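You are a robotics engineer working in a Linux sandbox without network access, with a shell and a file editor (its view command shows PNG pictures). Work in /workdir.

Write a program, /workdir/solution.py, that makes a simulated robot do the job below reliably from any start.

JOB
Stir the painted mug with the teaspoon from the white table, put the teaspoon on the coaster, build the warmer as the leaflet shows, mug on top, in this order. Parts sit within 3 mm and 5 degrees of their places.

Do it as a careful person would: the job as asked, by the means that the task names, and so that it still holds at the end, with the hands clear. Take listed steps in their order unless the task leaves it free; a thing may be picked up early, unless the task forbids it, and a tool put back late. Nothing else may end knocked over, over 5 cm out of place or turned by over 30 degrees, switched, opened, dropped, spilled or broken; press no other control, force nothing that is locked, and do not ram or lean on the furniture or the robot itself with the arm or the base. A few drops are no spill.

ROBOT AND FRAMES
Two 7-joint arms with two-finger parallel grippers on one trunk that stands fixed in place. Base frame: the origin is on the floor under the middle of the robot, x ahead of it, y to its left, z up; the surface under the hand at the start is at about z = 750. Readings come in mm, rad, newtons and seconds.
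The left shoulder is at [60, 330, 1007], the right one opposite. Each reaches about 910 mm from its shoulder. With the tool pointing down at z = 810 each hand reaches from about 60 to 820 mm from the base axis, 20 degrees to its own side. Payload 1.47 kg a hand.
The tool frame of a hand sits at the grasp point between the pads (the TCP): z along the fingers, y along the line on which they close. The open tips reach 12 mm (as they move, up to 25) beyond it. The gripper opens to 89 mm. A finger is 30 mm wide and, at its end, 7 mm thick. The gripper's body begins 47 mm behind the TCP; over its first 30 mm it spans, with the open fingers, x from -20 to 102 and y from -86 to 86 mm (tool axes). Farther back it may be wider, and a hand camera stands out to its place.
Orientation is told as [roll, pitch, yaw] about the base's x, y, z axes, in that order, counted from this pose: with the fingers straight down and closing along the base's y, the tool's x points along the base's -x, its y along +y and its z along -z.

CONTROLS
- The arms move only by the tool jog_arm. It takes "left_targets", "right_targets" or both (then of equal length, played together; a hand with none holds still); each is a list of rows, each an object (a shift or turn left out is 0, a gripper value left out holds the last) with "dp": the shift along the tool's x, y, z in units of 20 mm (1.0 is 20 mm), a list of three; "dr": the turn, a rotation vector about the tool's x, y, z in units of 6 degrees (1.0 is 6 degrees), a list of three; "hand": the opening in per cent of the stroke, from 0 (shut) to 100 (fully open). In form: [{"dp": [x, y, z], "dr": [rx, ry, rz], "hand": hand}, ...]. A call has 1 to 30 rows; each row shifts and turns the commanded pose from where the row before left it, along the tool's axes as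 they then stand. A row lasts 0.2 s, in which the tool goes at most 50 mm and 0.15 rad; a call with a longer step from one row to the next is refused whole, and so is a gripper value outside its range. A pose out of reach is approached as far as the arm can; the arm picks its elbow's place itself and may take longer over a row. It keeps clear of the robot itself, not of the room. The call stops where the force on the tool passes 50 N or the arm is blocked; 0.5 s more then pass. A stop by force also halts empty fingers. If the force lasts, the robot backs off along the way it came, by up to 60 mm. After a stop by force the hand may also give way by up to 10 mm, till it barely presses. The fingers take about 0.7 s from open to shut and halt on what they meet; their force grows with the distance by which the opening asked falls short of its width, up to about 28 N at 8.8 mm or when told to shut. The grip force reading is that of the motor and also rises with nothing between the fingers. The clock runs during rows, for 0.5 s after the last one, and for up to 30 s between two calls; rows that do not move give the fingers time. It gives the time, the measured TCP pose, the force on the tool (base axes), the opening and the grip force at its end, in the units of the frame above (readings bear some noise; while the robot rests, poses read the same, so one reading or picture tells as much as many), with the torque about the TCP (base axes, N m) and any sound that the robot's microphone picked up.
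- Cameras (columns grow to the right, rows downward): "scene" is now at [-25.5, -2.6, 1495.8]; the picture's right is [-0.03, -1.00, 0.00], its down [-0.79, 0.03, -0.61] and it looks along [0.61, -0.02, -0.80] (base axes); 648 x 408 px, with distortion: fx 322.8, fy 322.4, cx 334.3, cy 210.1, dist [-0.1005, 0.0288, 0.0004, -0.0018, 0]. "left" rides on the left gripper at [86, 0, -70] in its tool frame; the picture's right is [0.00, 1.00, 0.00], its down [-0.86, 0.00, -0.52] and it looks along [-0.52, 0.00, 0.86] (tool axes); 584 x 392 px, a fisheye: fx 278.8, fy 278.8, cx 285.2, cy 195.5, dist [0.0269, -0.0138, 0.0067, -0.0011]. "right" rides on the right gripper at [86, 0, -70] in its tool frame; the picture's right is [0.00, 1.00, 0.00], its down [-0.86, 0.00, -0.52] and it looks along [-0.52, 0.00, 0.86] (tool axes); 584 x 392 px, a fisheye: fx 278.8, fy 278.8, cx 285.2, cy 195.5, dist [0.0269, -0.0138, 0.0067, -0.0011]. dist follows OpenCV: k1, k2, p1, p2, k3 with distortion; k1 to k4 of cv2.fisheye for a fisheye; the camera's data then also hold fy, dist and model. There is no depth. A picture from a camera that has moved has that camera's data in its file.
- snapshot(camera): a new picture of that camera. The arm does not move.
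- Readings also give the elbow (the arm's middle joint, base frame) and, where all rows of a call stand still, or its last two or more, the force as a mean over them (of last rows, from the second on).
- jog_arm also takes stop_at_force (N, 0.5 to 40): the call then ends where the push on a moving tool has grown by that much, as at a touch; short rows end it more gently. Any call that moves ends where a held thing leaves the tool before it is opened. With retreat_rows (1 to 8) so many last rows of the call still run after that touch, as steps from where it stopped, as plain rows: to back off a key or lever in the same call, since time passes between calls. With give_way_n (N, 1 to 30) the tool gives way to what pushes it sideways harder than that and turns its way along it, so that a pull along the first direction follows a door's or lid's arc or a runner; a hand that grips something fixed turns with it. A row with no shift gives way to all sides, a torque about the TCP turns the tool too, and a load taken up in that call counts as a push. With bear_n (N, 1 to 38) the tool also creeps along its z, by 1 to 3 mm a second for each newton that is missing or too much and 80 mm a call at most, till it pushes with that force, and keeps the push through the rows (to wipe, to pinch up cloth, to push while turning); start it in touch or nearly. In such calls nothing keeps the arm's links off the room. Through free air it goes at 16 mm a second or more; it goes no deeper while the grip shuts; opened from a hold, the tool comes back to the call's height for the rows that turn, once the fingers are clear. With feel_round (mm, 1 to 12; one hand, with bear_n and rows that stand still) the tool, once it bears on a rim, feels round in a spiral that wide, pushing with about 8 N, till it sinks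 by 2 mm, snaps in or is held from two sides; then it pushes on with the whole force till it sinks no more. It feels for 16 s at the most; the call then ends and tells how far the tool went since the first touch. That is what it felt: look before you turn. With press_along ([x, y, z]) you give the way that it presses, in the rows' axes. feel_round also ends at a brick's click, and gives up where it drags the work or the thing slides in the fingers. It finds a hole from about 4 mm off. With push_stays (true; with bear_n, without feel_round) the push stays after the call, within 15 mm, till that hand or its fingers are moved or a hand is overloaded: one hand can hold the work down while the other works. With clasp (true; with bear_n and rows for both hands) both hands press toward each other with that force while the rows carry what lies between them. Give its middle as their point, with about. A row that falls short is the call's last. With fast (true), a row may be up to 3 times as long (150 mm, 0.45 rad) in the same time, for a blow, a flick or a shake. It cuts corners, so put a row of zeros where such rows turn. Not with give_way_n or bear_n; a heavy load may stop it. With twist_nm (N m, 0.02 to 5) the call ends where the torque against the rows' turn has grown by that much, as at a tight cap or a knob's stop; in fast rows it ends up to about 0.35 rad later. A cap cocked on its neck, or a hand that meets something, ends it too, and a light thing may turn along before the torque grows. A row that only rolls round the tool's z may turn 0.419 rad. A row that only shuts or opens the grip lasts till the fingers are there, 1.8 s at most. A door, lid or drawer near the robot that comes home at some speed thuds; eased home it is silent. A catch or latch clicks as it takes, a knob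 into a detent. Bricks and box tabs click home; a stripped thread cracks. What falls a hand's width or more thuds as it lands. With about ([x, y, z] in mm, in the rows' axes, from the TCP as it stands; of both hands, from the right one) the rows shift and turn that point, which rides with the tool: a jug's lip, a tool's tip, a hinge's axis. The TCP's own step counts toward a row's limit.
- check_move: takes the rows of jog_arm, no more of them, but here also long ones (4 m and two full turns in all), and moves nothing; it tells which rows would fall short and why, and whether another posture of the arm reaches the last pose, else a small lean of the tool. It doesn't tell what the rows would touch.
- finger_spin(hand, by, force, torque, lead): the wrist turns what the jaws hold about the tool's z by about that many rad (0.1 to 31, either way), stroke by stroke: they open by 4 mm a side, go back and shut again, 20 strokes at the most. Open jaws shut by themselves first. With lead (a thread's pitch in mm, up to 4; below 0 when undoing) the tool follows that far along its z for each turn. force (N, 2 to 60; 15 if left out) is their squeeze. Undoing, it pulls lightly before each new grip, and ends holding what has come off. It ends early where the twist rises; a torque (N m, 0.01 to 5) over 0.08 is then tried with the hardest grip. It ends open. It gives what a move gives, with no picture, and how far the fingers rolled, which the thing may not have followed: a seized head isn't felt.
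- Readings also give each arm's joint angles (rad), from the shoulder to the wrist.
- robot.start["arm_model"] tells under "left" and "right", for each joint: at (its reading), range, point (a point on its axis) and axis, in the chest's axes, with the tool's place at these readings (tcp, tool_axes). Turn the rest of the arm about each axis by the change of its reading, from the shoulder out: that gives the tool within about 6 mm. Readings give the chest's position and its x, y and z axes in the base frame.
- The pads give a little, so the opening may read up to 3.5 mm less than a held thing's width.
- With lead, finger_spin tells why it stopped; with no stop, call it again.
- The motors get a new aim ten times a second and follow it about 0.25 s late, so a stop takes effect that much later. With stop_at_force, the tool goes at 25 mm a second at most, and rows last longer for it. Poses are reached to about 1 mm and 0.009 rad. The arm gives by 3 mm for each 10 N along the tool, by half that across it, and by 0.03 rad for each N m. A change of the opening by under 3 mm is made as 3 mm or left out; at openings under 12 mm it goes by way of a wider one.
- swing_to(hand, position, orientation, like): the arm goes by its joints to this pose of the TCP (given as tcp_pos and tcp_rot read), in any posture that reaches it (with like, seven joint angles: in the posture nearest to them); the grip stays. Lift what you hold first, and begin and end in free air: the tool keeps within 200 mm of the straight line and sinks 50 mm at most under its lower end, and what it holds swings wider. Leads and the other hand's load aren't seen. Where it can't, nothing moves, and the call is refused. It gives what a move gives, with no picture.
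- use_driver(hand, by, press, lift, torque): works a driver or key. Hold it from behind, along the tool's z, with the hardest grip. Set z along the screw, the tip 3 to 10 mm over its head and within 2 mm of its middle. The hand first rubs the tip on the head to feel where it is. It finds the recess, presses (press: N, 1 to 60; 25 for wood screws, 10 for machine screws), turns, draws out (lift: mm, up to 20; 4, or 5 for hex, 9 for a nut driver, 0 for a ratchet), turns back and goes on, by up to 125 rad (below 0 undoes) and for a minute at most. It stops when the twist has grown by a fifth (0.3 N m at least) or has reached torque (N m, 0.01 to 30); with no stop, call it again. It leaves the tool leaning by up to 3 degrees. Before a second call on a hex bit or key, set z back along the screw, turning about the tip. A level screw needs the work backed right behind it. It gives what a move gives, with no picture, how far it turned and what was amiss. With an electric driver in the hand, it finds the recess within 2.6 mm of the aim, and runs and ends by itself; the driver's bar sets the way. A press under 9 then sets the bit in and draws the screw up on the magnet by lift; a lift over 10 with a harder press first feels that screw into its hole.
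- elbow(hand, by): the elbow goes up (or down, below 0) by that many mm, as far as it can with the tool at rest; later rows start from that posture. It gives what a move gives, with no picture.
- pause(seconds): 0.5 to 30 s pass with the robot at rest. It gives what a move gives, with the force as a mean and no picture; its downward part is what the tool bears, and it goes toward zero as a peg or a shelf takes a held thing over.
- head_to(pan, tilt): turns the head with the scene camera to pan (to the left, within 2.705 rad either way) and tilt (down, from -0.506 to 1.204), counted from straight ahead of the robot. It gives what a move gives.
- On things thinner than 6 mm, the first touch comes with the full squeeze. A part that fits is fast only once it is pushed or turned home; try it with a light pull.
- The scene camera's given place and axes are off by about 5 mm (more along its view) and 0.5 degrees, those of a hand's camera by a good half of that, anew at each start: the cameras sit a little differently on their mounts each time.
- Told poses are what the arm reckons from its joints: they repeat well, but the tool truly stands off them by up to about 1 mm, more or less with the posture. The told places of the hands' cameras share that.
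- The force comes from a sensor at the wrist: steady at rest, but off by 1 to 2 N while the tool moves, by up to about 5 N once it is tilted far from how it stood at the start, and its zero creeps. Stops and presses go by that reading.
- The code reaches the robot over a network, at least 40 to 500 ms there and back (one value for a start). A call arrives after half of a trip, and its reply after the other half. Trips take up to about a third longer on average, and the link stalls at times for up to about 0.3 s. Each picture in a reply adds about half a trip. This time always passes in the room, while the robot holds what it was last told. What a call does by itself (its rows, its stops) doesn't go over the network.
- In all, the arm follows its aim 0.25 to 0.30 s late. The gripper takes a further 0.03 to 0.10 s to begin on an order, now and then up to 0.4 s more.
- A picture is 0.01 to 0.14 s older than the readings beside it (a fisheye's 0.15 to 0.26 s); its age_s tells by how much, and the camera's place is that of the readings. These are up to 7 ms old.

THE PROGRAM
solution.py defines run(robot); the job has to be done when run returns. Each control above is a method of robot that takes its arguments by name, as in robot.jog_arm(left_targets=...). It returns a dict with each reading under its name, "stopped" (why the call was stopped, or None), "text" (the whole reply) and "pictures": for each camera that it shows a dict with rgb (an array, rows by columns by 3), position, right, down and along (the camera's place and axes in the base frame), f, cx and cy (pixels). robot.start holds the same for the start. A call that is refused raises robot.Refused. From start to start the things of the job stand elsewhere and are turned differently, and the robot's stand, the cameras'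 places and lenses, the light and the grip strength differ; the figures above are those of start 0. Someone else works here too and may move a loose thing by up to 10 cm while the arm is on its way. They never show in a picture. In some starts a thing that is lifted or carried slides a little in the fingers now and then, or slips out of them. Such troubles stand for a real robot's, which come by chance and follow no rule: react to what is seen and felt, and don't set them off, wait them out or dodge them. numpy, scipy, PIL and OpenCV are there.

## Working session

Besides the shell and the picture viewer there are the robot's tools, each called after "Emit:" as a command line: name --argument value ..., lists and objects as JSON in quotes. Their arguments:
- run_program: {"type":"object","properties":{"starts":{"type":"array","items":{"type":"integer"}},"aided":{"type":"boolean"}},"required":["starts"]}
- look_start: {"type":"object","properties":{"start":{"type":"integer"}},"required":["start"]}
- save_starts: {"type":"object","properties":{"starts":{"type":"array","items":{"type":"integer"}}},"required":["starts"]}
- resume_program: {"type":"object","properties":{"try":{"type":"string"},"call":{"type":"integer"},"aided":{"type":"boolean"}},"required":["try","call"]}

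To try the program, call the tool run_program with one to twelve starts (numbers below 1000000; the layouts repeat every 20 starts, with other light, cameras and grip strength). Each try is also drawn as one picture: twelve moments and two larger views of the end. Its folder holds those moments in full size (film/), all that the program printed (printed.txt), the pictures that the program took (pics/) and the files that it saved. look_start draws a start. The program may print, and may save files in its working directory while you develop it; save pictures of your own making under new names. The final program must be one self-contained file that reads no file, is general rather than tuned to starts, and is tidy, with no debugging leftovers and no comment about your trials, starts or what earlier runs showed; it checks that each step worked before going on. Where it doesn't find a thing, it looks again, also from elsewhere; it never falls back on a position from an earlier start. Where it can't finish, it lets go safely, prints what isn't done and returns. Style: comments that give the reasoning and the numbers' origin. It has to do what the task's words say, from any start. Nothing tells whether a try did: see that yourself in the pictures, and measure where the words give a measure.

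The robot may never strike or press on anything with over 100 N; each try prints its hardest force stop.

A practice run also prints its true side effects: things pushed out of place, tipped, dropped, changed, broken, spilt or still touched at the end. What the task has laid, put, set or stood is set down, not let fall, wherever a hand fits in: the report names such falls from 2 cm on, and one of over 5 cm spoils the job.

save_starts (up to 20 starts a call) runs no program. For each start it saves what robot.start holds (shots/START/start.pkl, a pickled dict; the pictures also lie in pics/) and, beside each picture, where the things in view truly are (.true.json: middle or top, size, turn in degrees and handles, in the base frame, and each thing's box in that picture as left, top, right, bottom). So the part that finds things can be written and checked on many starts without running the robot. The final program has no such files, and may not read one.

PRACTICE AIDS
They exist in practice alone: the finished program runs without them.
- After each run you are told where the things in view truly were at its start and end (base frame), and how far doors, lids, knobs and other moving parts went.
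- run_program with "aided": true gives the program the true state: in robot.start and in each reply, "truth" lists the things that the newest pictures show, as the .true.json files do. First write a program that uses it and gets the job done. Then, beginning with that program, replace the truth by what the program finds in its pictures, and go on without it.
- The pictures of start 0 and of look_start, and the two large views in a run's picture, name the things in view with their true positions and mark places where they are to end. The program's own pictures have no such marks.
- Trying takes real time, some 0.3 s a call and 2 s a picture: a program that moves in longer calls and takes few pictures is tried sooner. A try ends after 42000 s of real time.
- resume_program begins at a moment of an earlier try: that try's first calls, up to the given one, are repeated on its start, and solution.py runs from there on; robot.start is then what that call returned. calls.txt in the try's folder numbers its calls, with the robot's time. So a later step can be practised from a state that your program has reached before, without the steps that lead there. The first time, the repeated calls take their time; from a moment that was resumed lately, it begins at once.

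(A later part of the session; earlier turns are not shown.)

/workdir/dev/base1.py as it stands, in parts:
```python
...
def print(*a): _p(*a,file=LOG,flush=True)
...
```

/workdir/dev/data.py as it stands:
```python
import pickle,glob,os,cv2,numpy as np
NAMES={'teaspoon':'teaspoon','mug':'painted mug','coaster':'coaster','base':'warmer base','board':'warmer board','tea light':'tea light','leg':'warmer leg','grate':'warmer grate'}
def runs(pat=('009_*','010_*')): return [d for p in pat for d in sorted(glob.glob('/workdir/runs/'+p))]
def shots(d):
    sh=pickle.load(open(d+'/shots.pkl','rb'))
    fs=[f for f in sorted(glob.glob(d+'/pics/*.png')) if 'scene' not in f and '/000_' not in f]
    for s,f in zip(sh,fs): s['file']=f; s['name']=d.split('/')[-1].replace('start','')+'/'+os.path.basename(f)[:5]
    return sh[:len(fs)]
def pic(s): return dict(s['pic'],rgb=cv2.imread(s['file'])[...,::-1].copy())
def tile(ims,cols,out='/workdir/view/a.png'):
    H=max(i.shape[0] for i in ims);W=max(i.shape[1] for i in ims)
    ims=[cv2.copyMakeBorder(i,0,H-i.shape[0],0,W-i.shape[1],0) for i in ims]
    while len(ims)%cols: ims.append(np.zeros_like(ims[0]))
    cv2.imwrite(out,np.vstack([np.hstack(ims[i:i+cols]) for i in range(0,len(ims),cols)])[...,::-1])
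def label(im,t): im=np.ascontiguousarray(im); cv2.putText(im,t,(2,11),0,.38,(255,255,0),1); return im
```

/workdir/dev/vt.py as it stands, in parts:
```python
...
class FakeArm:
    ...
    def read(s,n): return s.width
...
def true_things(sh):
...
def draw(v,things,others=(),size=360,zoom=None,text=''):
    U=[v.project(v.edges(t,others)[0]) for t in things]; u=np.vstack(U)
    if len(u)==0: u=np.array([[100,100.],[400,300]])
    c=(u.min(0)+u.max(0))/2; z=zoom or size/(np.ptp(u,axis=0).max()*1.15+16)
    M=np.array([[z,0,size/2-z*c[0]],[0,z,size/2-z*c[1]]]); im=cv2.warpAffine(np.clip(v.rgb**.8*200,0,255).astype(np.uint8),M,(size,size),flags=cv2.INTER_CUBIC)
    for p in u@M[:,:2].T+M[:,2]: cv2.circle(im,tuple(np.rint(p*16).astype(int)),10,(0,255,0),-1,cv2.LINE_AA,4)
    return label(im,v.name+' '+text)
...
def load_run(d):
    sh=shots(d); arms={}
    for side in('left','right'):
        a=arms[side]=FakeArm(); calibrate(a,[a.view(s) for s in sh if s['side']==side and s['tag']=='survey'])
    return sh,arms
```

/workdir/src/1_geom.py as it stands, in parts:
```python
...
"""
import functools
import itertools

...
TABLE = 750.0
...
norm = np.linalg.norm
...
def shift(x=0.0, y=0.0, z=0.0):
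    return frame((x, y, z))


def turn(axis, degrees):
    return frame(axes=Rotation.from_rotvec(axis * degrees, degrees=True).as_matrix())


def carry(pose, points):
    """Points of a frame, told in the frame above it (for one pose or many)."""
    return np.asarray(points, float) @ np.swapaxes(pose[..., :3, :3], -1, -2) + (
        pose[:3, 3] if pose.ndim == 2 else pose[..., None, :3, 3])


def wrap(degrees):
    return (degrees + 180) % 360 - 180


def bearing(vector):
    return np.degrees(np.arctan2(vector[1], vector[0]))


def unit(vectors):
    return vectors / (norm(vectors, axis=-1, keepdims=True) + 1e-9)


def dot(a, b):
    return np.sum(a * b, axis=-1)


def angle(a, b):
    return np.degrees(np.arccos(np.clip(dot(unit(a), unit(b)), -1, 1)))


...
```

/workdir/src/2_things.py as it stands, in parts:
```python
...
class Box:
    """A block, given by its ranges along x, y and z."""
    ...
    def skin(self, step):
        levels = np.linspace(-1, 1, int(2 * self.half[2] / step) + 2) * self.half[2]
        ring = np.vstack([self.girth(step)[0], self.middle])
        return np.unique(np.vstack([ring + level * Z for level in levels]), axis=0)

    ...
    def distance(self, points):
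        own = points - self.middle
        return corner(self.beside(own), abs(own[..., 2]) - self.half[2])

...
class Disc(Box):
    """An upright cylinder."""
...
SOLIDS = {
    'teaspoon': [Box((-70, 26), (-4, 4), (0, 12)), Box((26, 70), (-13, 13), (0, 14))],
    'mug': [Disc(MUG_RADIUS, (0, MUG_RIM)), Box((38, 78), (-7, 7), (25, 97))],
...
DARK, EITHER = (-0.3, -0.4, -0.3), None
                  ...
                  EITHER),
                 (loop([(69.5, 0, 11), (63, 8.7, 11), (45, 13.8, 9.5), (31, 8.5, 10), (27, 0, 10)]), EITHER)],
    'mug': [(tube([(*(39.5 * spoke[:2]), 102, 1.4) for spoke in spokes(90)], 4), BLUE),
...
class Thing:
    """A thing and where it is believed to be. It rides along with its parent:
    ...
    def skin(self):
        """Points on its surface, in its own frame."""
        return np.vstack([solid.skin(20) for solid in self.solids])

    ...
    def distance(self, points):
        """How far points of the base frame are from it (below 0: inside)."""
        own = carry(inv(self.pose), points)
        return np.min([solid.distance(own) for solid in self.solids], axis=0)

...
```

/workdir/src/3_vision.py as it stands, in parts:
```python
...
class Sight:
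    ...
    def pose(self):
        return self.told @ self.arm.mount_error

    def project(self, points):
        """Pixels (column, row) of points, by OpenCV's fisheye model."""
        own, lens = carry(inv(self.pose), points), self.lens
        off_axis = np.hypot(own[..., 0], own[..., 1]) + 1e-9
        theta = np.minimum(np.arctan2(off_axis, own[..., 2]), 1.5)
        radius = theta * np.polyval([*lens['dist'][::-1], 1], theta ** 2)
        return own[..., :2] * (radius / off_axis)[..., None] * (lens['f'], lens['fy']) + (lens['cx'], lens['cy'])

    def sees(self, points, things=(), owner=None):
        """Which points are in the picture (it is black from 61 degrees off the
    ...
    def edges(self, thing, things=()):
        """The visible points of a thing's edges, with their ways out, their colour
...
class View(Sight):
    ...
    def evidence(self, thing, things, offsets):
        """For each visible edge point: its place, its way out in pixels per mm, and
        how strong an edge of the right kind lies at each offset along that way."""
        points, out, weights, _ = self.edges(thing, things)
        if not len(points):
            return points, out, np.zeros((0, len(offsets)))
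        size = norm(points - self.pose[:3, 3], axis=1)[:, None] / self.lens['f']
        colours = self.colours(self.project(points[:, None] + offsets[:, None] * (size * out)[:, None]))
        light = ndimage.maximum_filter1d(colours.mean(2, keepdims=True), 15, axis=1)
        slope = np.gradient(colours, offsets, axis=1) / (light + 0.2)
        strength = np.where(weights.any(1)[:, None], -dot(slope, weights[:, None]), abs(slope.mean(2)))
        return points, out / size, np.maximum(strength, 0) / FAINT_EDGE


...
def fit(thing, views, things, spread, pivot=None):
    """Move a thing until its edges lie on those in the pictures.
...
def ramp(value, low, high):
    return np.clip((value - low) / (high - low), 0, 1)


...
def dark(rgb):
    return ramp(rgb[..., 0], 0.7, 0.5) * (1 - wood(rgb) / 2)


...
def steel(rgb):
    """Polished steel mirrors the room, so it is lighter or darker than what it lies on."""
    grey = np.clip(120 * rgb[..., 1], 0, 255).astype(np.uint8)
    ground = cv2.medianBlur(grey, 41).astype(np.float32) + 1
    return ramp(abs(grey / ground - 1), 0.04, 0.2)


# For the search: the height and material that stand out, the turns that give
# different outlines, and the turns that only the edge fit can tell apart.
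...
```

View /workdir/view/a.png

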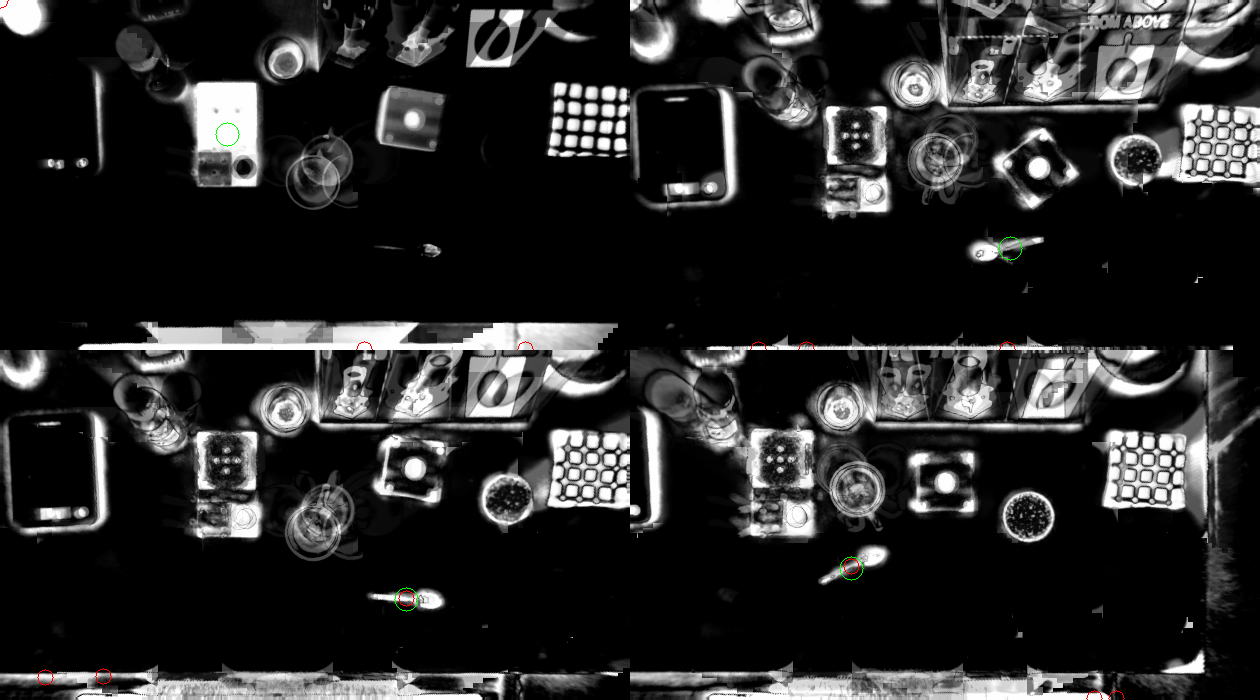

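```bash
cd /workdir && head -c 1200 runs/010_start10/calls.txt; echo; grep -h -i "commanded" runs/00[2-8]*/{log,printed}.txt runs/011*/log.txt 2>/dev/null | sed 's/[0-9.]\+/N/g' | cut -c1-420 | sed 's/.*\(Stopped\|stopped\|The call\)/\1/' | sort | uniq -c | sort -rn | head -5; echo; grep -h "SLID" runs/009*/log.txt runs/010*/log.txt | sed 's/  */ /g' | awk '!s[$2 $3 $4 $5 $6]++' | head -50
```

```text
1 0.2 s check_move
2 7.1 s jog_arm
3 7.5 s check_move
4 14.4 s jog_arm
5 14.8 s snapshot
6 15.3 s check_move
7 19.2 s jog_arm
8 19.6 s snapshot
9 20.1 s check_move
10 23.4 s jog_arm
11 23.8 s snapshot
12 24.3 s check_move
13 27.9 s jog_arm
14 28.2 s snapshot
15 28.8 s check_move
16 33.7 s jog_arm
17 34.0 s check_move
18 37.9 s jog_arm
19 38.3 s snapshot
20 38.8 s check_move
21 42.2 s jog_arm
22 42.5 s snapshot
23 43.0 s check_move
24 46.6 s jog_arm
25 46.9 s snapshot
26 47.6 s check_move
27 54.1 s jog_arm
28 54.5 s snapshot
29 56.3 s jog_arm
30 57.8 s jog_arm
31 58.2 s snapshot
32 60.0 s jog_arm
33 62.1 s jog_arm
34 63.2 s jog_arm
35 64.5 s jog_arm
36 64.9 s snapshot
37 67.2 s jog_arm
38 67.5 s snapshot
39 68.2 s check_move
40 75.1 s jog_arm
41 79.4 s jog_arm
42 79.8 s snapshot
43 81.0 s jog_arm
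44 88.0 s jog_arm
45 89.6 s jog_arm
46 90.0 s snapshot
47 90.7 s check_move
48 97.5 s jog_arm
49 101.8 s jog_arm
50 102.2 s snapshot
51 103.6 s jog_arm
52 105.7 s jog_arm
53 106.1 s snapshot
54 108.5 s jog_arm
55 110.1 s jog_arm
56 112.1 s jog_arm
57 113.6 s jog_arm
58 114.0 s snapshot
59 114.6 s check_move
60 121.3 s jog_arm
61 121.7 s snapshot
62 123.1 s jog_arm
63 124.6 s jog_arm
64 125.
     11 stopped in row N (right hand): the force on the tool changed by as much as was asked; the commanded pose now lies on the row's line, as far along as the tool got"]

SLID over teaspoon world [ 2.3 -2.6 1.8] tool [2.2 0.5 3.1] tilt 90 90 yaw -50.0 131
SLID over grate world [-0.6 0.3 -3.3] tool [-2.5 0.3 2.3] tilt 1 0 yaw -144.0 -54
SLID close grate world [ 0.6 -0.8 -5.1] tool [-2.2 0. 4.7] tilt 3 0 yaw -145.0 -54
SLID over teaspoon world [2.4 1. 2.6] tool [-3.2 -1.7 -0.6] tilt 83 80 yaw -114.0 -115
SLID lifted leg world [ 0.3 1. -16.3] tool [ 0.3 -1. 16.3] tilt 0 0 yaw -89.0 0
SLID over mug world [ 0.7 0.5 -5.5] tool [-0. -0.9 5.5] tilt 0 0 yaw -53.0 -53
```

```bash
cd /workdir && grep -h -B3 -A1 "TROUBLE" runs/009*/log.txt runs/010*/log.txt | sed 's/  */ /g' | cut -c1-260 | head -70; cat runs/011*/log.txt | cut -c1-400 | head -20
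```

```text
 . 49.9 r 8 [401.7 -7.4 778.1] F [ 0.4 -0.5 1. ] w 28.0 j [120. -27. 49. 141.] stopped in row 7 (right hand): the force on the tool changed by as much as was asked
 . 50.7 r 1 [401.4 -7.4 779.1] F [ 0.8 -0.5 0.6] w 28.0 j [120. -27. 49. 141.]
 . 51.7 r 1 [401.9 -6.9 780.6] F [0.2 0.3 2.6] w 7.7 j [120. -27. 49. 141.] stops so far: 1, the hardest at 50 N stopped in row 1 (right hand): the force on the tool passed its limit at 50 N (the readings are from after the stop)
TROUBLE the right arm was stopped
[('teaspoon', [410.0, -50.0, 757.0], 4), ('painted mug', [426.0, 108.0, 801.0], 0), ('coaster', [578.0, -279.0, 753.0], 0), ('warmer base', [573.0, -47.0, 759.0], 0), ('warmer leg', [492.0, 297.0, 793.0], 0), ('warmer leg', [532.0, 297.0, 793.0], 0), ('warmer 
--
PLAN teaspoon 1.3 left 16 45
 . 48.0 r 20 [ 328.7 -640.1 1081.2] F [0.4 0.5 0.2] w 88.8 j [112. -8. 82. -21.]
 . 49.6 l 1 [ 329.5 639.8 1079.8] F [-0.3 0.1 -0.2] w 88.8 j [112. -9. 82. -21.]
TROUBLE the left arm finds no way
[('teaspoon', [348.0, -133.0, 757.0], 0), ('painted mug', [620.0, 139.0, 801.0], 0), ('coaster', [586.0, -225.0, 753.0], 0), ('warmer base', [519.0, -23.0, 759.0], 0), ('warmer leg', [492.0, 347.0, 793.0], 0), ('warmer leg', [532.0, 347.0, 793.0], 0), ('warmer
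--
 . 69.3 r 50 [668.9 -39.8 993.1] F [-0.1 0.2 -0.7] w 8.8 j [ 86. -69. 68. 121.]
SLID over teaspoon world [ 2.3 -2.6 1.8] tool [2.2 0.5 3.1] tilt 90 90 yaw -50.0 131
 . 73.2 r 24 [667.1 -38.1 917.1] F [ 0. 0.4 -0.2] w 0.0 j [ 85. -68. 67. 128.] stopped in row 16 (right hand): the held thing left the tool
TROUBLE the teaspoon slipped out of the fingers
[('teaspoon', [697.0, -57.0, 818.0], 114), ('painted mug', [689.0, -70.0, 801.0], 0), ('coaster', [527.0, -376.0, 753.0], 0), ('warmer base', [621.0, -225.0, 759.0], 0), ('warmer leg', [592.0, 147.0, 793.0], 0), ('warmer leg', [632.0, 147.0, 793.0], 0), ('warm
--
 . 51.5 r 8 [444.8 -82.6 776.9] F [ 0. -0.1 0.3] w 28.0 j [126. -3. 41. -40.] stopped in row 7 (right hand): the force on the tool changed by as much as was asked
 . 52.4 r 1 [445.1 -82.3 778. ] F [-0.1 -0.2 0.1] w 28.0 j [125. -3. 41. -40.]
 . 53.6 r 1 [445.3 -81.9 779.1] F [0.3 0.1 3. ] w 0.0 j [125. -3. 41. -40.] stops so far: 1, the hardest at 50 N stopped in row 1 (right hand): the force on the tool passed its limit at 50 N (the readings are from after the stop)
TROUBLE the right arm was stopped
[('teaspoon', [439.0, -123.0, 757.0], 2), ('painted mug', [595.0, -19.0, 801.0], 0), ('coaster', [517.0, -376.0, 753.0], 0), ('warmer base', [564.0, -181.0, 759.0], 0), ('warmer leg', [492.0, 197.0, 793.0], 0), ('warmer leg', [532.0, 197.0, 793.0], 0), ('warme
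--
held stirred teaspoon world [ 0.3 -0.5 0.4] tool [-0.5 -0.5 0.3] tilt 80 80 yaw 167.0 167
GOAL teaspoon 0.0 267 0
 . 117 82.5 r 6 [ 663.9 151.4 1107.5] F [ 0.1 -0.3 -0.1] T [0.02, 0.03, 0.06] w 8.5 j [ 68. -65. 49. -78.]
TROUBLE the right arm finds no way
TROUBLE the right arm finds no way
[('teaspoon', [677.0, 148.0, 1081.0], 80), ('painted mug', [675.0, 134.0, 801.0], 0), ('coaster', [594.0, -228.0, 753.0], 0), ('warmer base', [645.0, -15.0, 759.0], 0), ('warmer leg', [592.0, 347.0, 793.0], 0), ('warmer leg', [632.0, 347.0, 793.0], 0), ('warme
--
held lifted teaspoon world [ 0.9 -0. 0.4] tool [ 0.5 -0.8 -0.3] tilt 1 0 yaw -64.0 -64
GOAL teaspoon 1.0 150 -78
 . 91 62.2 r 10 [ 452. 139. 1036.9] F [0.2 0. 0.5] T [0.02, 0.04, -0.01] w 7.9 j [ 54. -8. 95. 117.]
TROUBLE the right arm finds no way
TROUBLE the right arm finds no way
[('teaspoon', [464.0, 116.0, 1017.0], 1), ('painted mug', [601.0, 96.0, 801.0], 0), ('coaster', [566.0, -240.0, 753.0], 0), ('warmer base', [633.0, -70.0, 759.0], 0), ('warmer leg', [542.0, 297.0, 793.0], 0), ('warmer leg', [582.0, 297.0, 793.0], 0), ('warmer 
--
 . 210 146.0 l 26 [ 328.8 639.7 1080. ] F [ 0.7 0.1 -0.6] T [-0.01, 0.09, -0.01] w 88.7 j [113. 1. 81. -30.]
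 . 219 152.0 r 24 [588. 116.8 880.5] F [-0.3 0.2 -0.6] T [0.03, -0.05, -0.04] w 88.4 j [ 96. -43. 28. -16.]
 . 222 154.0 r 3 [608.5 189.3 881.2] F [-0.9 0.6 -0.6] T [-0.01, -0.1, -0.08] w 25.2 j [ 74. -80. 54. -6.]
TROUBLE the right arm fell short
 . 226 157.4 r 4 [610.5 187.7 903.7] F [-0.4 0.3 -0.8] T [0.04, -0.06, -0.06] w 88.7 j [ 74. -79. 55. -5.]
TROUBLE the right arm fell short
[('teaspoon', [734.0, -339.0, 762.0], 3), ('painted mug', [721.0, 29.0, 801.0], 0), ('coaster', [739.0, -345.0, 753.0], 0), ('warmer base', [668.0, -159.0, 759.0], 0), ('warmer leg', [618.0, 248.0, 793.0], 0), ('warmer leg', [658.0, 247.0, 793.0], 0), ('warmer
--
 . 326 206.8 l 40 [603.9 -31.2 861.2] F [-0.1 0.7 -0.2] T [-0.11, -0.02, -0.02] w 12.0 j [ 70. -78. 94. -108.]
held over leg world [-0.7 -0. -1. ] tool [0.7 0.1 1. ] tilt 0 0 yaw 40.0 128
 . 333 208.8 l 6 [538.3 -79.8 861.2] F [-0.2 0.6 -0.4] T [-0.1, -0.01, -0.01] w 12.0 j [ 78. -78. 93. -98.]
TROUBLE the left arm fell short
TROUBLE the left arm fell short
[('teaspoon', [594.0, -249.0, 762.0], 2), ('painted mug', [424.0, 70.0, 801.0], 0), ('coaster', [598.0, -255.0, 753.0], 0), ('warmer base', [569.0, -38.0, 759.0], 0), ('warmer leg', [617.0, -75.0, 789.0], 0), ('warmer leg', [537.0, -80.0, 841.0], 0), ('warmer 
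--
 . 482 298.2 l 26 [ 331.3 641.1 1078.1] F [-0.2 -0.3 -0.2] T [0.05, -0.03, 0.01] w 88.3 j [108. -44. 101. 10.]
 . 488 303.8 r 25 [570.2 155.9 873.1] F [ 0.3 -1.6 -0.3] T [0.19, -0.01, 0.13] w 88.8 j [ 91. -16. 30. 65.]
 . 490 305.1 r 3 [668. 104.8 873.5] F [-0.1 -0.7 -0.2] T [0.13, -0.04, 0.08] w 17.6 j [ 81. -12. 28. 53.]
TROUBLE the right arm fell short
 . 493 308.6 r 4 [669. 102.5 943.7] F [ 0.5 -1.4 -0.3] T [0.16, 0.01, 0.11] w 88.8 j [ 78. -12. 36. 50.]
--
held lifted teaspoon world [0. 0.2 0.1] tool [0.2 0. 0. ] tilt 0 0 yaw 103.0 103
GOAL teaspoon 0.1 254 -44
 . 78 57.5 r 49 [ 410.2 -233.3 904.5] F [ 0.6 1. -0.7] T [0.0, 0.08, 0.05] w 0.0 j [ 141. 36. 64. -127.] stopped in row 5 (right hand): the held thing left the tool
TROUBLE the teaspoon slipped out of the fingers
 . 82 61.1 r 4 [ 409.8 -233.5 974.4] F [ 0.7 0.8 -0.4] T [0.0, 0.09, 0.04] w 89.0 j [ 135. 32. 73. -119.]
   . 86 84.0 r 3 [ 663.8  152.5 1100.8] F [ 0.1 -0.5  0. ] T [0.02, 0.03, 0.07] w 8.5 j [ 67. -80.  58. -75.]
```

```bash
cd /workdir && cat > solution.py <<'E'
def run(robot):
    def jog(rows,**k):
        r=robot.jog_arm(left_targets=rows,**k)
        print(r['left_tcp_pos'],r['stopped'],[l for l in r['text'].split('\n') if not l.startswith(('left','right','chest','head','time_s'))])
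        return r
    print(robot.start['left_tcp_pos'])
    print(robot.check_move(left_targets=[{'dp':[-2,0,0]}]*12)['text'])
    jog([{'dp':[-2,0,0]}]*12)
    jog([{}]*2)
    r=jog([{'dp':[1,0,0]}]*2+[{}])
    jog([{'dp':[2,0,0]}]*5+[{}])
    print(list(r.keys()))
E
```

```text
(no output)
```

Emit:
run_program --starts '[0]' --aided true

```text
start 0: the program ran to its end; ended at 8 s after 5 calls; force stops 0; side effects: none; picture: runs/012_start0/film.png
truly, at the start (base frame, mm): teaspoon middle [462.0, 1.0, 757.0], turned 44.0 degrees; painted mug middle [549.0, 145.0, 801.0], turned -6.0 degrees; coaster middle [616.0, -244.0, 753.0], turned -38.0 degrees; warmer base middle [633.0, -31.0, 759.0], turned 0.0 degrees; warmer leg middle [542.0, 347.0, 793.0], turned -90.0 degrees; warmer leg middle [582.0, 347.0, 793.0], turned -90.0 degrees; warmer leg middle [542.0, 311.0, 793.0], turned -90.0 degrees; warmer leg middle [582.0, 311.0, 793.0], turned -90.0 degrees; tea light middle [546.0, 252.0, 769.0], turned 8.0 degrees; warmer grate middle [675.0, 305.0, 775.0], turned -90.0 degrees; warmer board middle [630.0, 305.0, 762.0], turned -90.0 degrees
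truly, at the end (base frame, mm): teaspoon middle [462.0, 1.0, 757.0], turned 44.0 degrees; painted mug middle [549.0, 145.0, 801.0], turned -6.0 degrees; coaster middle [616.0, -244.0, 753.0], turned -38.0 degrees; warmer base middle [633.0, -31.0, 759.0], turned 0.0 degrees; warmer leg middle [542.0, 347.0, 793.0], turned -90.0 degrees; warmer leg middle [582.0, 347.0, 793.0], turned -90.0 degrees; warmer leg middle [542.0, 311.0, 793.0], turned -90.0 degrees; warmer leg middle [582.0, 311.0, 793.0], turned -90.0 degrees; tea light middle [546.0, 252.0, 769.0], turned 8.0 degrees; warmer grate middle [675.0, 305.0, 775.0], turned -90.0 degrees; warmer board middle [630.0, 305.0, 762.0], turned -90.0 degrees
truly, parts that move: syrup bottle flip lid turns from 0 (shut) to 150 (open) degrees: -0 at the start, -0 to -0 on the way, -0 at the end
[410.6, 213.9, 1124.8]
left hand would fall short: row 7, 8, 9, 10, 11, 12 (row 7: joint 1 at its end (1 is at the shoulder); short by 30.0 mm and 0.0 rad; no clear posture reaches the last pose from here)
[660.4, 214.2, 1124.0] None []
[660.5, 214.3, 1124.1] None []
[620.4, 214.3, 1123.9] None []
[420.3, 214.0, 1123.1] None []
['stopped', 'text', 'time_s', 'left_tcp_pos', 'left_tcp_rot', 'left_contact_force', 'left_torque', 'left_width', 'left_finger_force', 'left_joint angles', 'left_elbow', 'right_tcp_pos', 'right_tcp_rot', 'right_contact_force', 'right_torque', 'right_width', 'right_finger_force', 'right_joint angles', 'right_elbow', "left joints allow a turn about the tool's z of", 'chest position', 'chest axes', 'head pan, tilt', 'truth', 'pictures']
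```

```bash
cd /workdir
python3 - <<'E'
import re
s=open('src/3_vision.py').read()
i=s.index('# For the search: the height')
s=s[:i]
s=s.replace('''    ground = cv2.medianBlur(grey, 41).astype(np.float32) + 1
    return ramp(abs(grey / ground - 1), 0.04, 0.2)
''','''    ground = cv2.medianBlur(grey, 41).astype(np.float32) + 1
    return np.maximum(ramp(abs(grey / ground - 1), 0.04, 0.2), dark(rgb))
''')
s+='''# How each kind is searched for: the height and material that stand out; the turns
# that give different footprints, and those that only its edges tell apart; how far
# off a first guess may be; and the least score of a true fit.
Look = collections.namedtuple('Look', 'height material turns twins spread least')
LOOKS = {
    'base': Look(14, wood, range(0, 90, 6), [0], (3, 3, 1, 0, 0, 4), 0.6),
    'coaster': Look(4, wood, [0], [0], (3, 3, 1, 0, 0, 0), 0.7),
    'board': Look(10, dark, range(0, 180, 5), [0, 180], (3, 3, 1, 0, 0, 3), 0.5),
    'grate': Look(10, black, range(0, 90, 6), [0, 90], (3, 3, 2, 1, 1, 3), 0.42),
    'mug': Look(102, blue, [0], range(0, 360, 15), (3, 3, 1, 0, 0, 5), 0.48),
    'tea light': Look(23, wax, [0], [0], (3, 3, 4, 12, 12, 0), 0.6),
    'teaspoon': Look(7, steel, range(0, 360, 4), [0], (3, 3, 1, 0, 1, 4), 0.45),
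    'leg': Look(6, steel, range(0, 360, 8), [0], (1.5, 1.5, 1, 1, 1, 0), 0.45),
}
CELL = 2.0


def top_view(views, height, material, low, high):
    """The material's likeness on a level plane between two corners, as a mean of
    all views that see a spot; near views count most."""
    counts = np.ceil(np.subtract(high, low) / (5 * CELL)).astype(int)
    spots = np.append(low, height) + 5 * CELL * (grid(*counts) + (0.4, 0.4, 0))

    def finer(coarse):
        return cv2.resize(coarse.astype(np.float32), None, fx=5, fy=5)

    total, weights = 0.0, 1e-4
    for view in views:
        seen = finer(view.sees(spots.reshape(-1, 3)).reshape(counts)) > 0.99
        weight = seen * finer((300 / norm(spots - view.pose[:3, 3], axis=2)) ** 4)
        total += weight * cv2.remap(material(view.rgb), finer(view.project(spots)), None, cv2.INTER_LINEAR)
        weights += weight
    return total / weights


def grid(rows, columns):
    return np.moveaxis(np.mgrid[:rows, :columns, :1], 0, -1)[:, :, 0]


def likely_poses(thing, views, lying, low, high):
    """The few places where a top view best matches the thing's footprint, as it
    is when it lies in the pose `lying`: a list of (match, pose)."""
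    look = LOOKS[thing.kind]
    top = top_view(views, TABLE + look.height, look.material, low, high)
    size = int((norm(carry(lying, thing.skin)[:, :2], axis=1).max() + 12) / CELL)
    spots = CELL * (grid(2 * size + 1, 2 * size + 1) - (size, size, 0))
    matches = []
    for degrees in look.turns:
        if thing.kind == 'mug':
            outside = abs(norm(spots, axis=2) - 39.5) - 1.5     # only its rim is blue
        else:
            outside = Thing(thing.kind, turn(Z, degrees) @ lying).distance(spots + 2.5 * Z)
        inside, round_it = outside < 0, (outside > 3) & (outside < 10)
        matches.append(cv2.filter2D(top, -1, inside / inside.sum(), borderType=cv2.BORDER_CONSTANT)
                       + cv2.filter2D(1 - top, -1, round_it / round_it.sum(), borderType=cv2.BORDER_CONSTANT) - 1)
    best, which = np.max(matches, axis=0), np.argmax(matches, axis=0)
    peaks = np.argwhere((best == ndimage.maximum_filter(best, 21)) & (best > max(0.2, 0.7 * best.max())))
    return [(best[i, j], shift(low[0] + CELL * i, low[1] + CELL * j, TABLE) @ turn(Z, look.turns[which[i, j]] + twin) @ lying)
            for i, j in sorted(peaks, key=lambda peak: -best[tuple(peak)])[:4] for twin in look.twins]


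def measure(thing, views, things):
    look = LOOKS[thing.kind]
    return fit(thing, views, things, look.spread, thing.pose @ shift(z=look.height))


def locate(thing, views, things, guesses):
    """Fit a thing from each guess (likelihood, pose) and keep the best, if any is good."""
    was, found = thing.pose, []
    for likelihood, guess in guesses:
        thing.pose = guess
        score = measure(thing, views, things)
        if score > LOOKS[thing.kind].least:
            found.append((score + likelihood / 2, thing.pose))
    thing.pose = max(found, key=lambda pair: pair[0])[1] if found else was
    return bool(found)
'''
open('src/3_vision.py','w').write(s)
s=open('src/1_geom.py').read()
s=s.replace('import functools\n','import collections\nimport functools\n')
open('src/1_geom.py','w').write(s)
E
cat > /tmp/s1.py <<'E'
exec(open('/workdir/dev/vt.py').read())
kinds=sys.argv[1:]; R=collections.defaultdict(list); tm=collections.Counter()
for d in runs():
    sh,arms=load_run(d); S=[s for s in sh if s['tag']=='survey']; vs=[arms[s['side']].view(s) for s in S]
    TT={t.kind:t for s in S for t in true_things(s)[0]}
    for k in kinds:
        t0=time.time(); th=Thing(k); C=likely_poses(th,vs,np.eye(4),(220,-700),(900,560)); out=[]
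        for m,P in C:
            th.pose=P
            sc=measure(th,vs,[t for t in TT.values() if t.kind=='mug'!=k])
            e=norm((carry(th.pose,(0,0,11))-TT[k].centre) if k=='tea light' else th.place-TT[k].place); dy=bearing(th.pose[:3,0])-bearing(TT[k].pose[:3,0]); n={'base':4,'grate':2}.get(k,1); dy=wrap(dy*n)/n
            if k=='coaster': dy=0
            if k=='tea light': dy=angle(th.pose[:3,2],Z)-TT[k].tilt
            out.append((e<6 and abs(dy)<8,m,sc,e,dy))
        key=lambda o:o[2]+o[1]/2
        g=max([o for o in out if o[0]] or [(0,0,0,99,99)],key=key); b=max([o for o in out if not o[0]] or [(0,0,0,0,0)],key=key)
        R[k].append([*g[1:],*b[1:3],key(g)-key(b)]); tm[k]+=time.time()-t0
        if key(g)<key(b)+.04: print(d[-11:],k,np.array(g[1:]),np.array(b[1:]))
for k in kinds: r=np.array(R[k]); print(k,'%.1fs'%(tm[k]/len(r)),'min match/score',r[:,:2].min(0),'max err',abs(r[:,2:4]).max(0),'worst false',r[:,4:6].max(0),'margin',r[:,6].min().round(2))
E
(python3 /tmp/s1.py base coaster board "tea light" teaspoon & python3 /tmp/s1.py mug; wait)
```

```text
/009_start3 mug [0.6  0.59 1.25 0.52] [  0.6    0.56   1.76 -91.08]
mug 2.6s min match/score [0.51 0.55] max err [3.04 2.13] worst false [0.71 0.67] margin 0.04
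/009_start1 tea light [ 0  0 99 99] [ 0.69  0.66  8.59 -9.64]
/009_start5 teaspoon [ 0.57  0.71  2.55 -0.41] [  0.5    0.72 231.62  68.35]
010_start21 tea light [ 0  0 99 99] [ 0.66  0.61  7.2  -0.49]
base 0.8s min match/score [0.77 0.81] max err [3.46 0.58] worst false [0.63 0.27] margin 0.71
coaster 0.2s min match/score [0.95 0.87] max err [3.41 0.  ] worst false [0. 0.] margin 1.34
board 1.4s min match/score [0.51 0.64] max err [3.42 0.79] worst false [0.66 0.39] margin 0.34
tea light 0.2s min match/score [0. 0.] max err [99. 99.] worst false [0.69 0.67] margin -1.01
teaspoon 1.8s min match/score [0.56 0.71] max err [3.63 1.78] worst false [0.57 0.76] margin 0.03
```

```bash
cd /workdir && cat > /tmp/s3.py <<'E'
exec(open('/workdir/dev/vt.py').read())
ims=[];k='teaspoon'
for d in runs():
    sh,arms=load_run(d); S=[s for s in sh if s['tag']=='survey']; vs=[arms[s['side']].view(s) for s in S]
    TT={t.kind:t for s in S for t in true_things(s)[0]}
    th=Thing(k)
    for m,P in likely_poses(th,vs,np.eye(4),(220,-700),(900,560)):
        th.pose=P; sc=measure(th,vs,[TT['mug']])
        if norm(th.place-TT[k].place)>10 and sc>0.45:
            v=max(vs,key=lambda v:v.edges(th)[3]/norm(v.pose[:3,3]-th.place))
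            ims.append(draw(v,[th],size=200,text='%.2f %.2f'%(m,sc)))
tile(ims[:21],7)
E
python3 /tmp/s3.py
```

```text
(no output)
```

View /workdir/view/a.png

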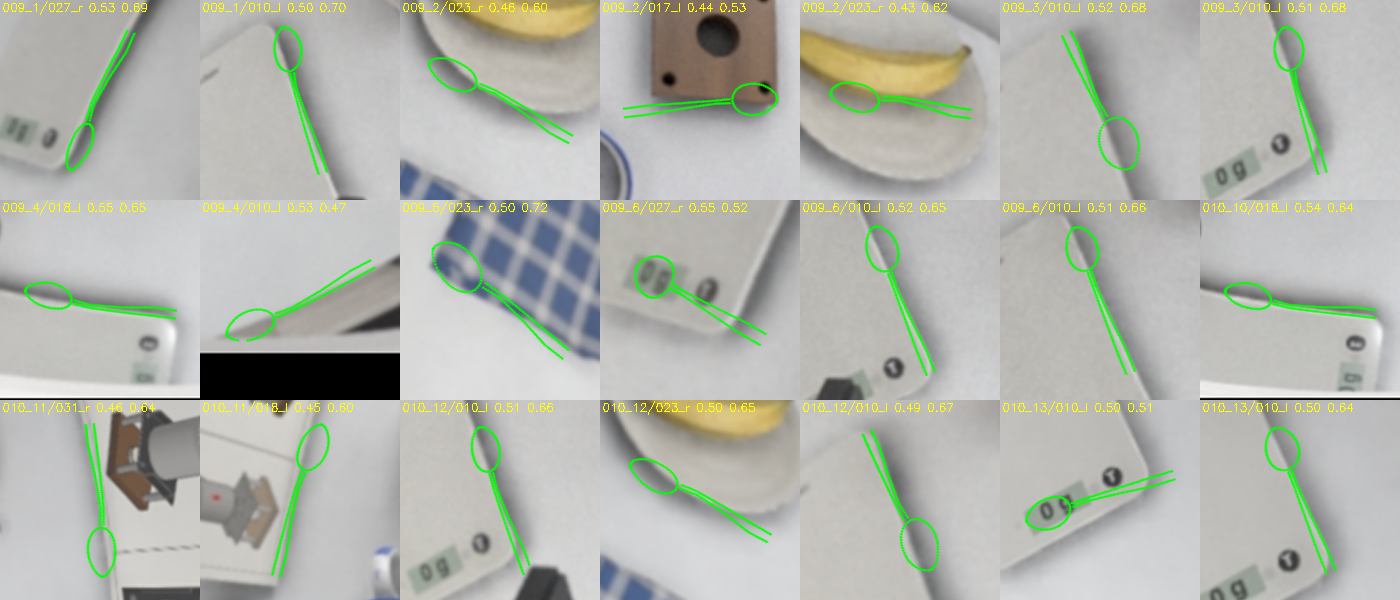

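```bash
cd /workdir && python3 - <<'E'
s=open('src/3_vision.py').read()
old=s[s.index("        colours = self.colours(self.project(points[:, None] + offsets"):s.index("        return points, out / size")]
new='''        pixels = self.project(points[:, None] + offsets[:, None] * (size * out)[:, None])
        colours, along = self.colours(pixels), unit(pixels[:, -1:] - pixels[:, :1])[..., ::-1] * (1, -1)
        light = ndimage.maximum_filter1d(colours.mean(2), 15, axis=1) + 0.2
        either = ~weights.any(1, keepdims=True)
        weights = np.where(either, DARK, weights)[:, None]
        slope = -dot(np.gradient(colours, offsets, axis=1), weights)
        askew = abs(dot(self.colours(pixels + along) - self.colours(pixels - along), weights)) / 2
        strength = (np.where(either, abs(slope), slope) - askew) / light
'''
s=s.replace(old,new)
open('src/3_vision.py','w').write(s)
s=open('src/2_things.py').read()
s=s.replace("'teaspoon': [Box((-70, 26), (-4, 4), (0, 12)), Box((26, 70), (-13, 13), (0, 14))],","'teaspoon': [Box((-70, 30), (-3.5, 3.5), (0, 12)), Disc(14, (0, 12), 44), Disc(11, (0, 12), 59)],")
s=s.replace("(31, 8.5, 10), (27, 0, 10)]), EITHER)]","(31, 8.5, 10), (27, 0, 10)], 1), EITHER)]")
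open('src/2_things.py','w').write(s)
s=open('/tmp/s1.py').read()
s=s.replace("likely_poses(th,vs,np.eye(4)","likely_poses(th,vs,shift(z=7*(k=='tea light'))")
open('/tmp/s1.py','w').write(s)
s=open('src/3_vision.py').read()
s=s.replace(".distance(spots + 2.5 * Z)",".distance(spots + (skin[:, 2].min() + 2.5) * Z)").replace("    size = int((norm(carry(lying, thing.skin)[:, :2], axis=1).max() + 12) / CELL)","    skin = carry(lying, thing.skin)\n    size = int((norm(skin[:, :2], axis=1).max() + 12) / CELL)")
open('src/3_vision.py','w').write(s)
E
(python3 /tmp/s1.py base coaster board "tea light"  & python3 /tmp/s1.py mug teaspoon; wait)
```

```text
base 0.9s min match/score [0.77 0.8 ] max err [3.51 0.59] worst false [0.63 0.2 ] margin 0.75
coaster 0.2s min match/score [0.95 0.87] max err [3.4 0. ] worst false [0. 0.] margin 1.34
board 1.6s min match/score [0.51 0.57] max err [3.45 0.86] worst false [0.66 0.36] margin 0.3
tea light 0.2s min match/score [0.57 0.78] max err [5.49 4.38] worst false [0.58 0.56] margin 0.42
/009_start5 teaspoon [ 0.5   0.66  2.47 -0.27] [  0.53   0.6  231.4   68.29]
mug 2.9s min match/score [0.51 0.47] max err [3.19 1.15] worst false [0.71 0.63] margin 0.05
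teaspoon 2.0s min match/score [0.49 0.66] max err [3.61 1.69] worst false [0.57 0.62] margin 0.04
```

```bash
cd /workdir && python3 - <<'E'
s=open('src/3_vision.py').read()
old=s[s.index("def likely_poses"):s.index("def measure")]
new='''def likely_poses(thing, views, things, lying, low, high):
    """The few places where a top view best matches the thing's footprint, as it
    is when it lies in the pose `lying`: a list of (likelihood, pose)."""
    look, skin = LOOKS[thing.kind], carry(lying, thing.skin)
    top = top_view(views, [other for other in things if other.kind == 'mug' != thing.kind], look, low, high)
    size = int((norm(skin[:, :2], axis=1).max() + 16) / CELL)
    spots = CELL * (grid(2 * size + 1, 2 * size + 1) - (size, size, 0))
    matches, fringes = [], []
    for degrees in look.turns:
        if thing.kind == 'mug':
            outside = abs(norm(spots, axis=2) - 39.5) - 1.5     # only its rim is blue
        else:
            outside = Thing(thing.kind, turn(Z, degrees) @ lying).distance(spots + (skin[:, 2].min() + 2.5) * Z)
        matches.append(sum(cv2.filter2D(image, -1, part / part.sum(), borderType=cv2.BORDER_CONSTANT)
                           for image, part in ((top, outside < 0), (1 - top, abs(outside - 6.5) < 3.5))) - 1)
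        fringes.append(np.argwhere(abs(outside - 13) < 2) - size)
    best, which = np.max(matches, axis=0), np.argmax(matches, axis=0)
    peaks = np.argwhere((best == ndimage.maximum_filter(best, 21)) & (best > max(0.2, 0.6 * best.max())))
    found = []
    for i, j in peaks:
        # A thing ends at its footprint; a shadow or an edge that looks like it runs on.
        runs_on = ndimage.map_coordinates(top, (fringes[which[i, j]] + (i, j)).T, order=0, cval=1).max()
        found.append((best[i, j] - runs_on / 2, shift(*(low + CELL * np.array([i, j])), TABLE), look.turns[which[i, j]]))
    return [(likelihood, place @ turn(Z, degrees + twin) @ lying)
            for likelihood, place, degrees in sorted(found, key=lambda one: -one[0])[:3] for twin in look.twins]


'''
s=s.replace(old,new)
s=s.replace("def top_view(views, height, material, low, high):","def top_view(views, things, look, low, high):").replace("spots = np.append(low, height) +","spots = np.append(low, TABLE + look.height) +").replace("view.sees(spots.reshape(-1, 3))","view.sees(spots.reshape(-1, 3), things)").replace("cv2.remap(material(view.rgb)","cv2.remap(look.material(view.rgb)")
open('src/3_vision.py','w').write(s)
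s=open('/tmp/s1.py').read()
s=s.replace("likely_poses(th,vs,shift","likely_poses(th,vs,list(TT.values()),shift")
open('/tmp/s1.py','w').write(s)
E
(python3 /tmp/s1.py base coaster board "tea light"  & python3 /tmp/s1.py mug teaspoon; wait)
```

```text
base 1.0s min match/score [0.77 0.8 ] max err [3.51 0.59] worst false [0.63 0.2 ] margin 0.75
coaster 0.2s min match/score [0.94 0.87] max err [3.4 0. ] worst false [0. 0.] margin 1.34
board 1.5s min match/score [0.08 0.57] max err [3.45 0.86] worst false [0.33 0.36] margin 0.3
tea light 0.3s min match/score [0.49 0.78] max err [5.49 4.38] worst false [0.18 0.59] margin 0.61
010_start25 teaspoon [ 0  0 99 99] [  0.09   0.26 120.72 131.9 ]
mug 2.9s min match/score [0.35 0.47] max err [3.19 1.15] worst false [0.63 0.63] margin 0.05
teaspoon 2.0s min match/score [0. 0.] max err [99. 99.] worst false [0.21 0.53] margin -0.3
```

```bash
cd /workdir && cat > /tmp/s2.py <<'E'
exec(open('/workdir/dev/vt.py').read())
ims=[]
for d,k in (('runs/010_start25','teaspoon'),('runs/009_start5','teaspoon')):
    sh,arms=load_run(d); S=[s for s in sh if s['tag']=='survey']; vs=[arms[s['side']].view(s) for s in S]
    TT={t.kind:t for s in S for t in true_things(s)[0]}
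    top=top_view(vs,[TT['mug']],LOOKS[k],(220,-700),(900,560))
    im=np.repeat((top*255).astype(np.uint8)[...,None],3,2)
    for m,P in likely_poses(Thing(k),vs,list(TT.values()),np.eye(4),(220,-700),(900,560)):
        print(d,k,m,P[:3,3],TT[k].place); cv2.circle(im,(int((P[1,3]+700)/2),int((P[0,3]-220)/2)),8,(255,0,0),1)
    ims.append(im[::-1,::-1])
    th=TT[k]; v=max(vs,key=lambda v:v.edges(th)[3]/norm(v.pose[:3,3]-th.place)); ims.append(v.raw)
tile(ims,2)
E
python3 /tmp/s2.py
```

```text
runs/010_start25 teaspoon 0.09131479 [ 606. -300.  750.] [ 687. -380.  750.]
runs/010_start25 teaspoon 0.061445862 [ 540. -236.  750.] [ 687. -380.  750.]
runs/010_start25 teaspoon 0.054473877 [ 642. -314.  750.] [ 687. -380.  750.]
runs/009_start5 teaspoon 0.11679971 [ 794. -344.  750.] [ 687. -380.  750.]
runs/009_start5 teaspoon 0.10724226 [ 682. -380.  750.] [ 687. -380.  750.]
runs/009_start5 teaspoon 0.10023379 [ 536. -242.  750.] [ 687. -380.  750.]
```

View /workdir/view/a.png

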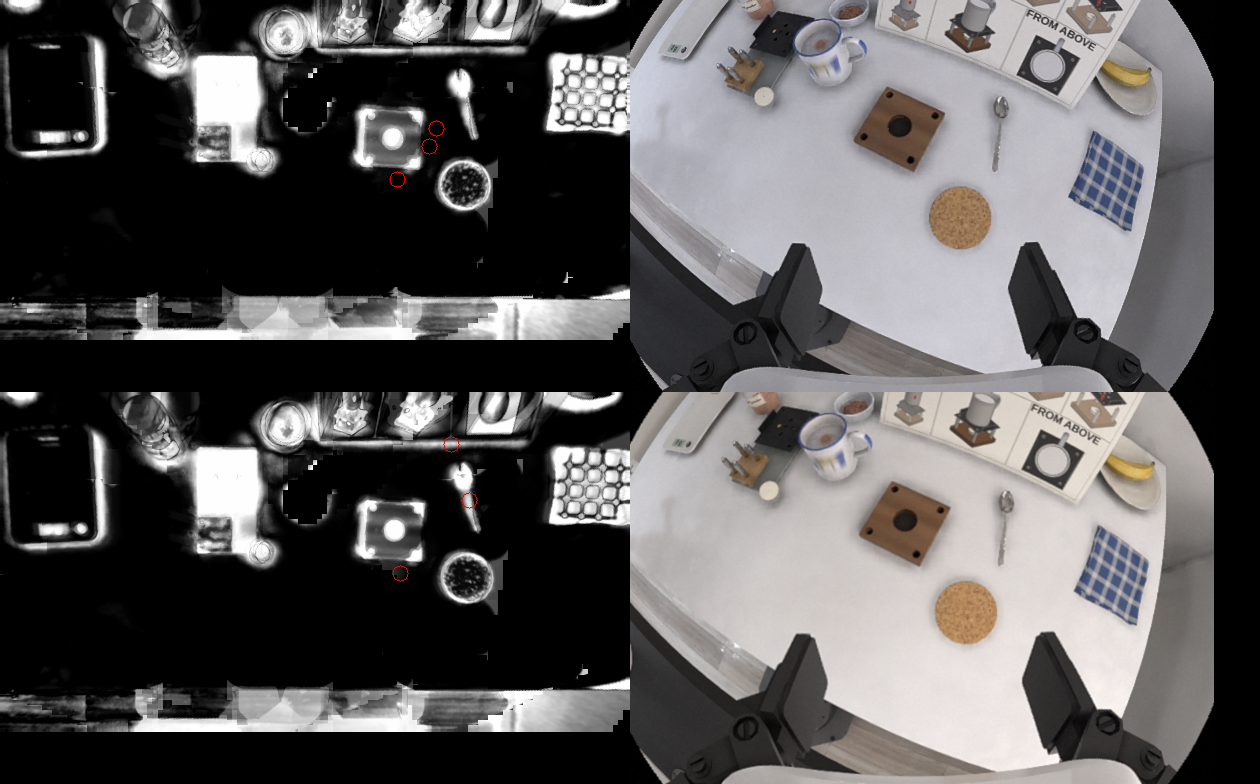

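```bash
cd /workdir && python3 - <<'E'
s=open('src/3_vision.py').read()
s=s.replace("axis=1).max() + 16) / CELL)","axis=1).max() + 24) / CELL)").replace("abs(outside - 13) < 2","abs(outside - 20) < 2").replace("key=lambda one: -one[0])[:3]","key=lambda one: -one[0])[:4]")
s=s.replace("Look(7, steel, range(0, 360, 4), [0],","Look(7, steel, range(0, 360, 4), [0, 180],")
open('src/3_vision.py','w').write(s)
E
sed -i 's/if key(g)<key(b)+.04/if key(g)<key(b)+(.2 if k=="teaspoon" else .04)/' /tmp/s1.py
(python3 /tmp/s1.py board "tea light"  & python3 /tmp/s1.py teaspoon; wait)
```

```text
board 1.6s min match/score [0.06 0.57] max err [3.45 0.86] worst false [0.37 0.36] margin 0.3
tea light 0.3s min match/score [0.51 0.78] max err [5.49 4.38] worst false [0.22 0.59] margin 0.58
teaspoon 2.7s min match/score [0.22 0.66] max err [3.61 1.69] worst false [0.66 0.57] margin 0.29
```

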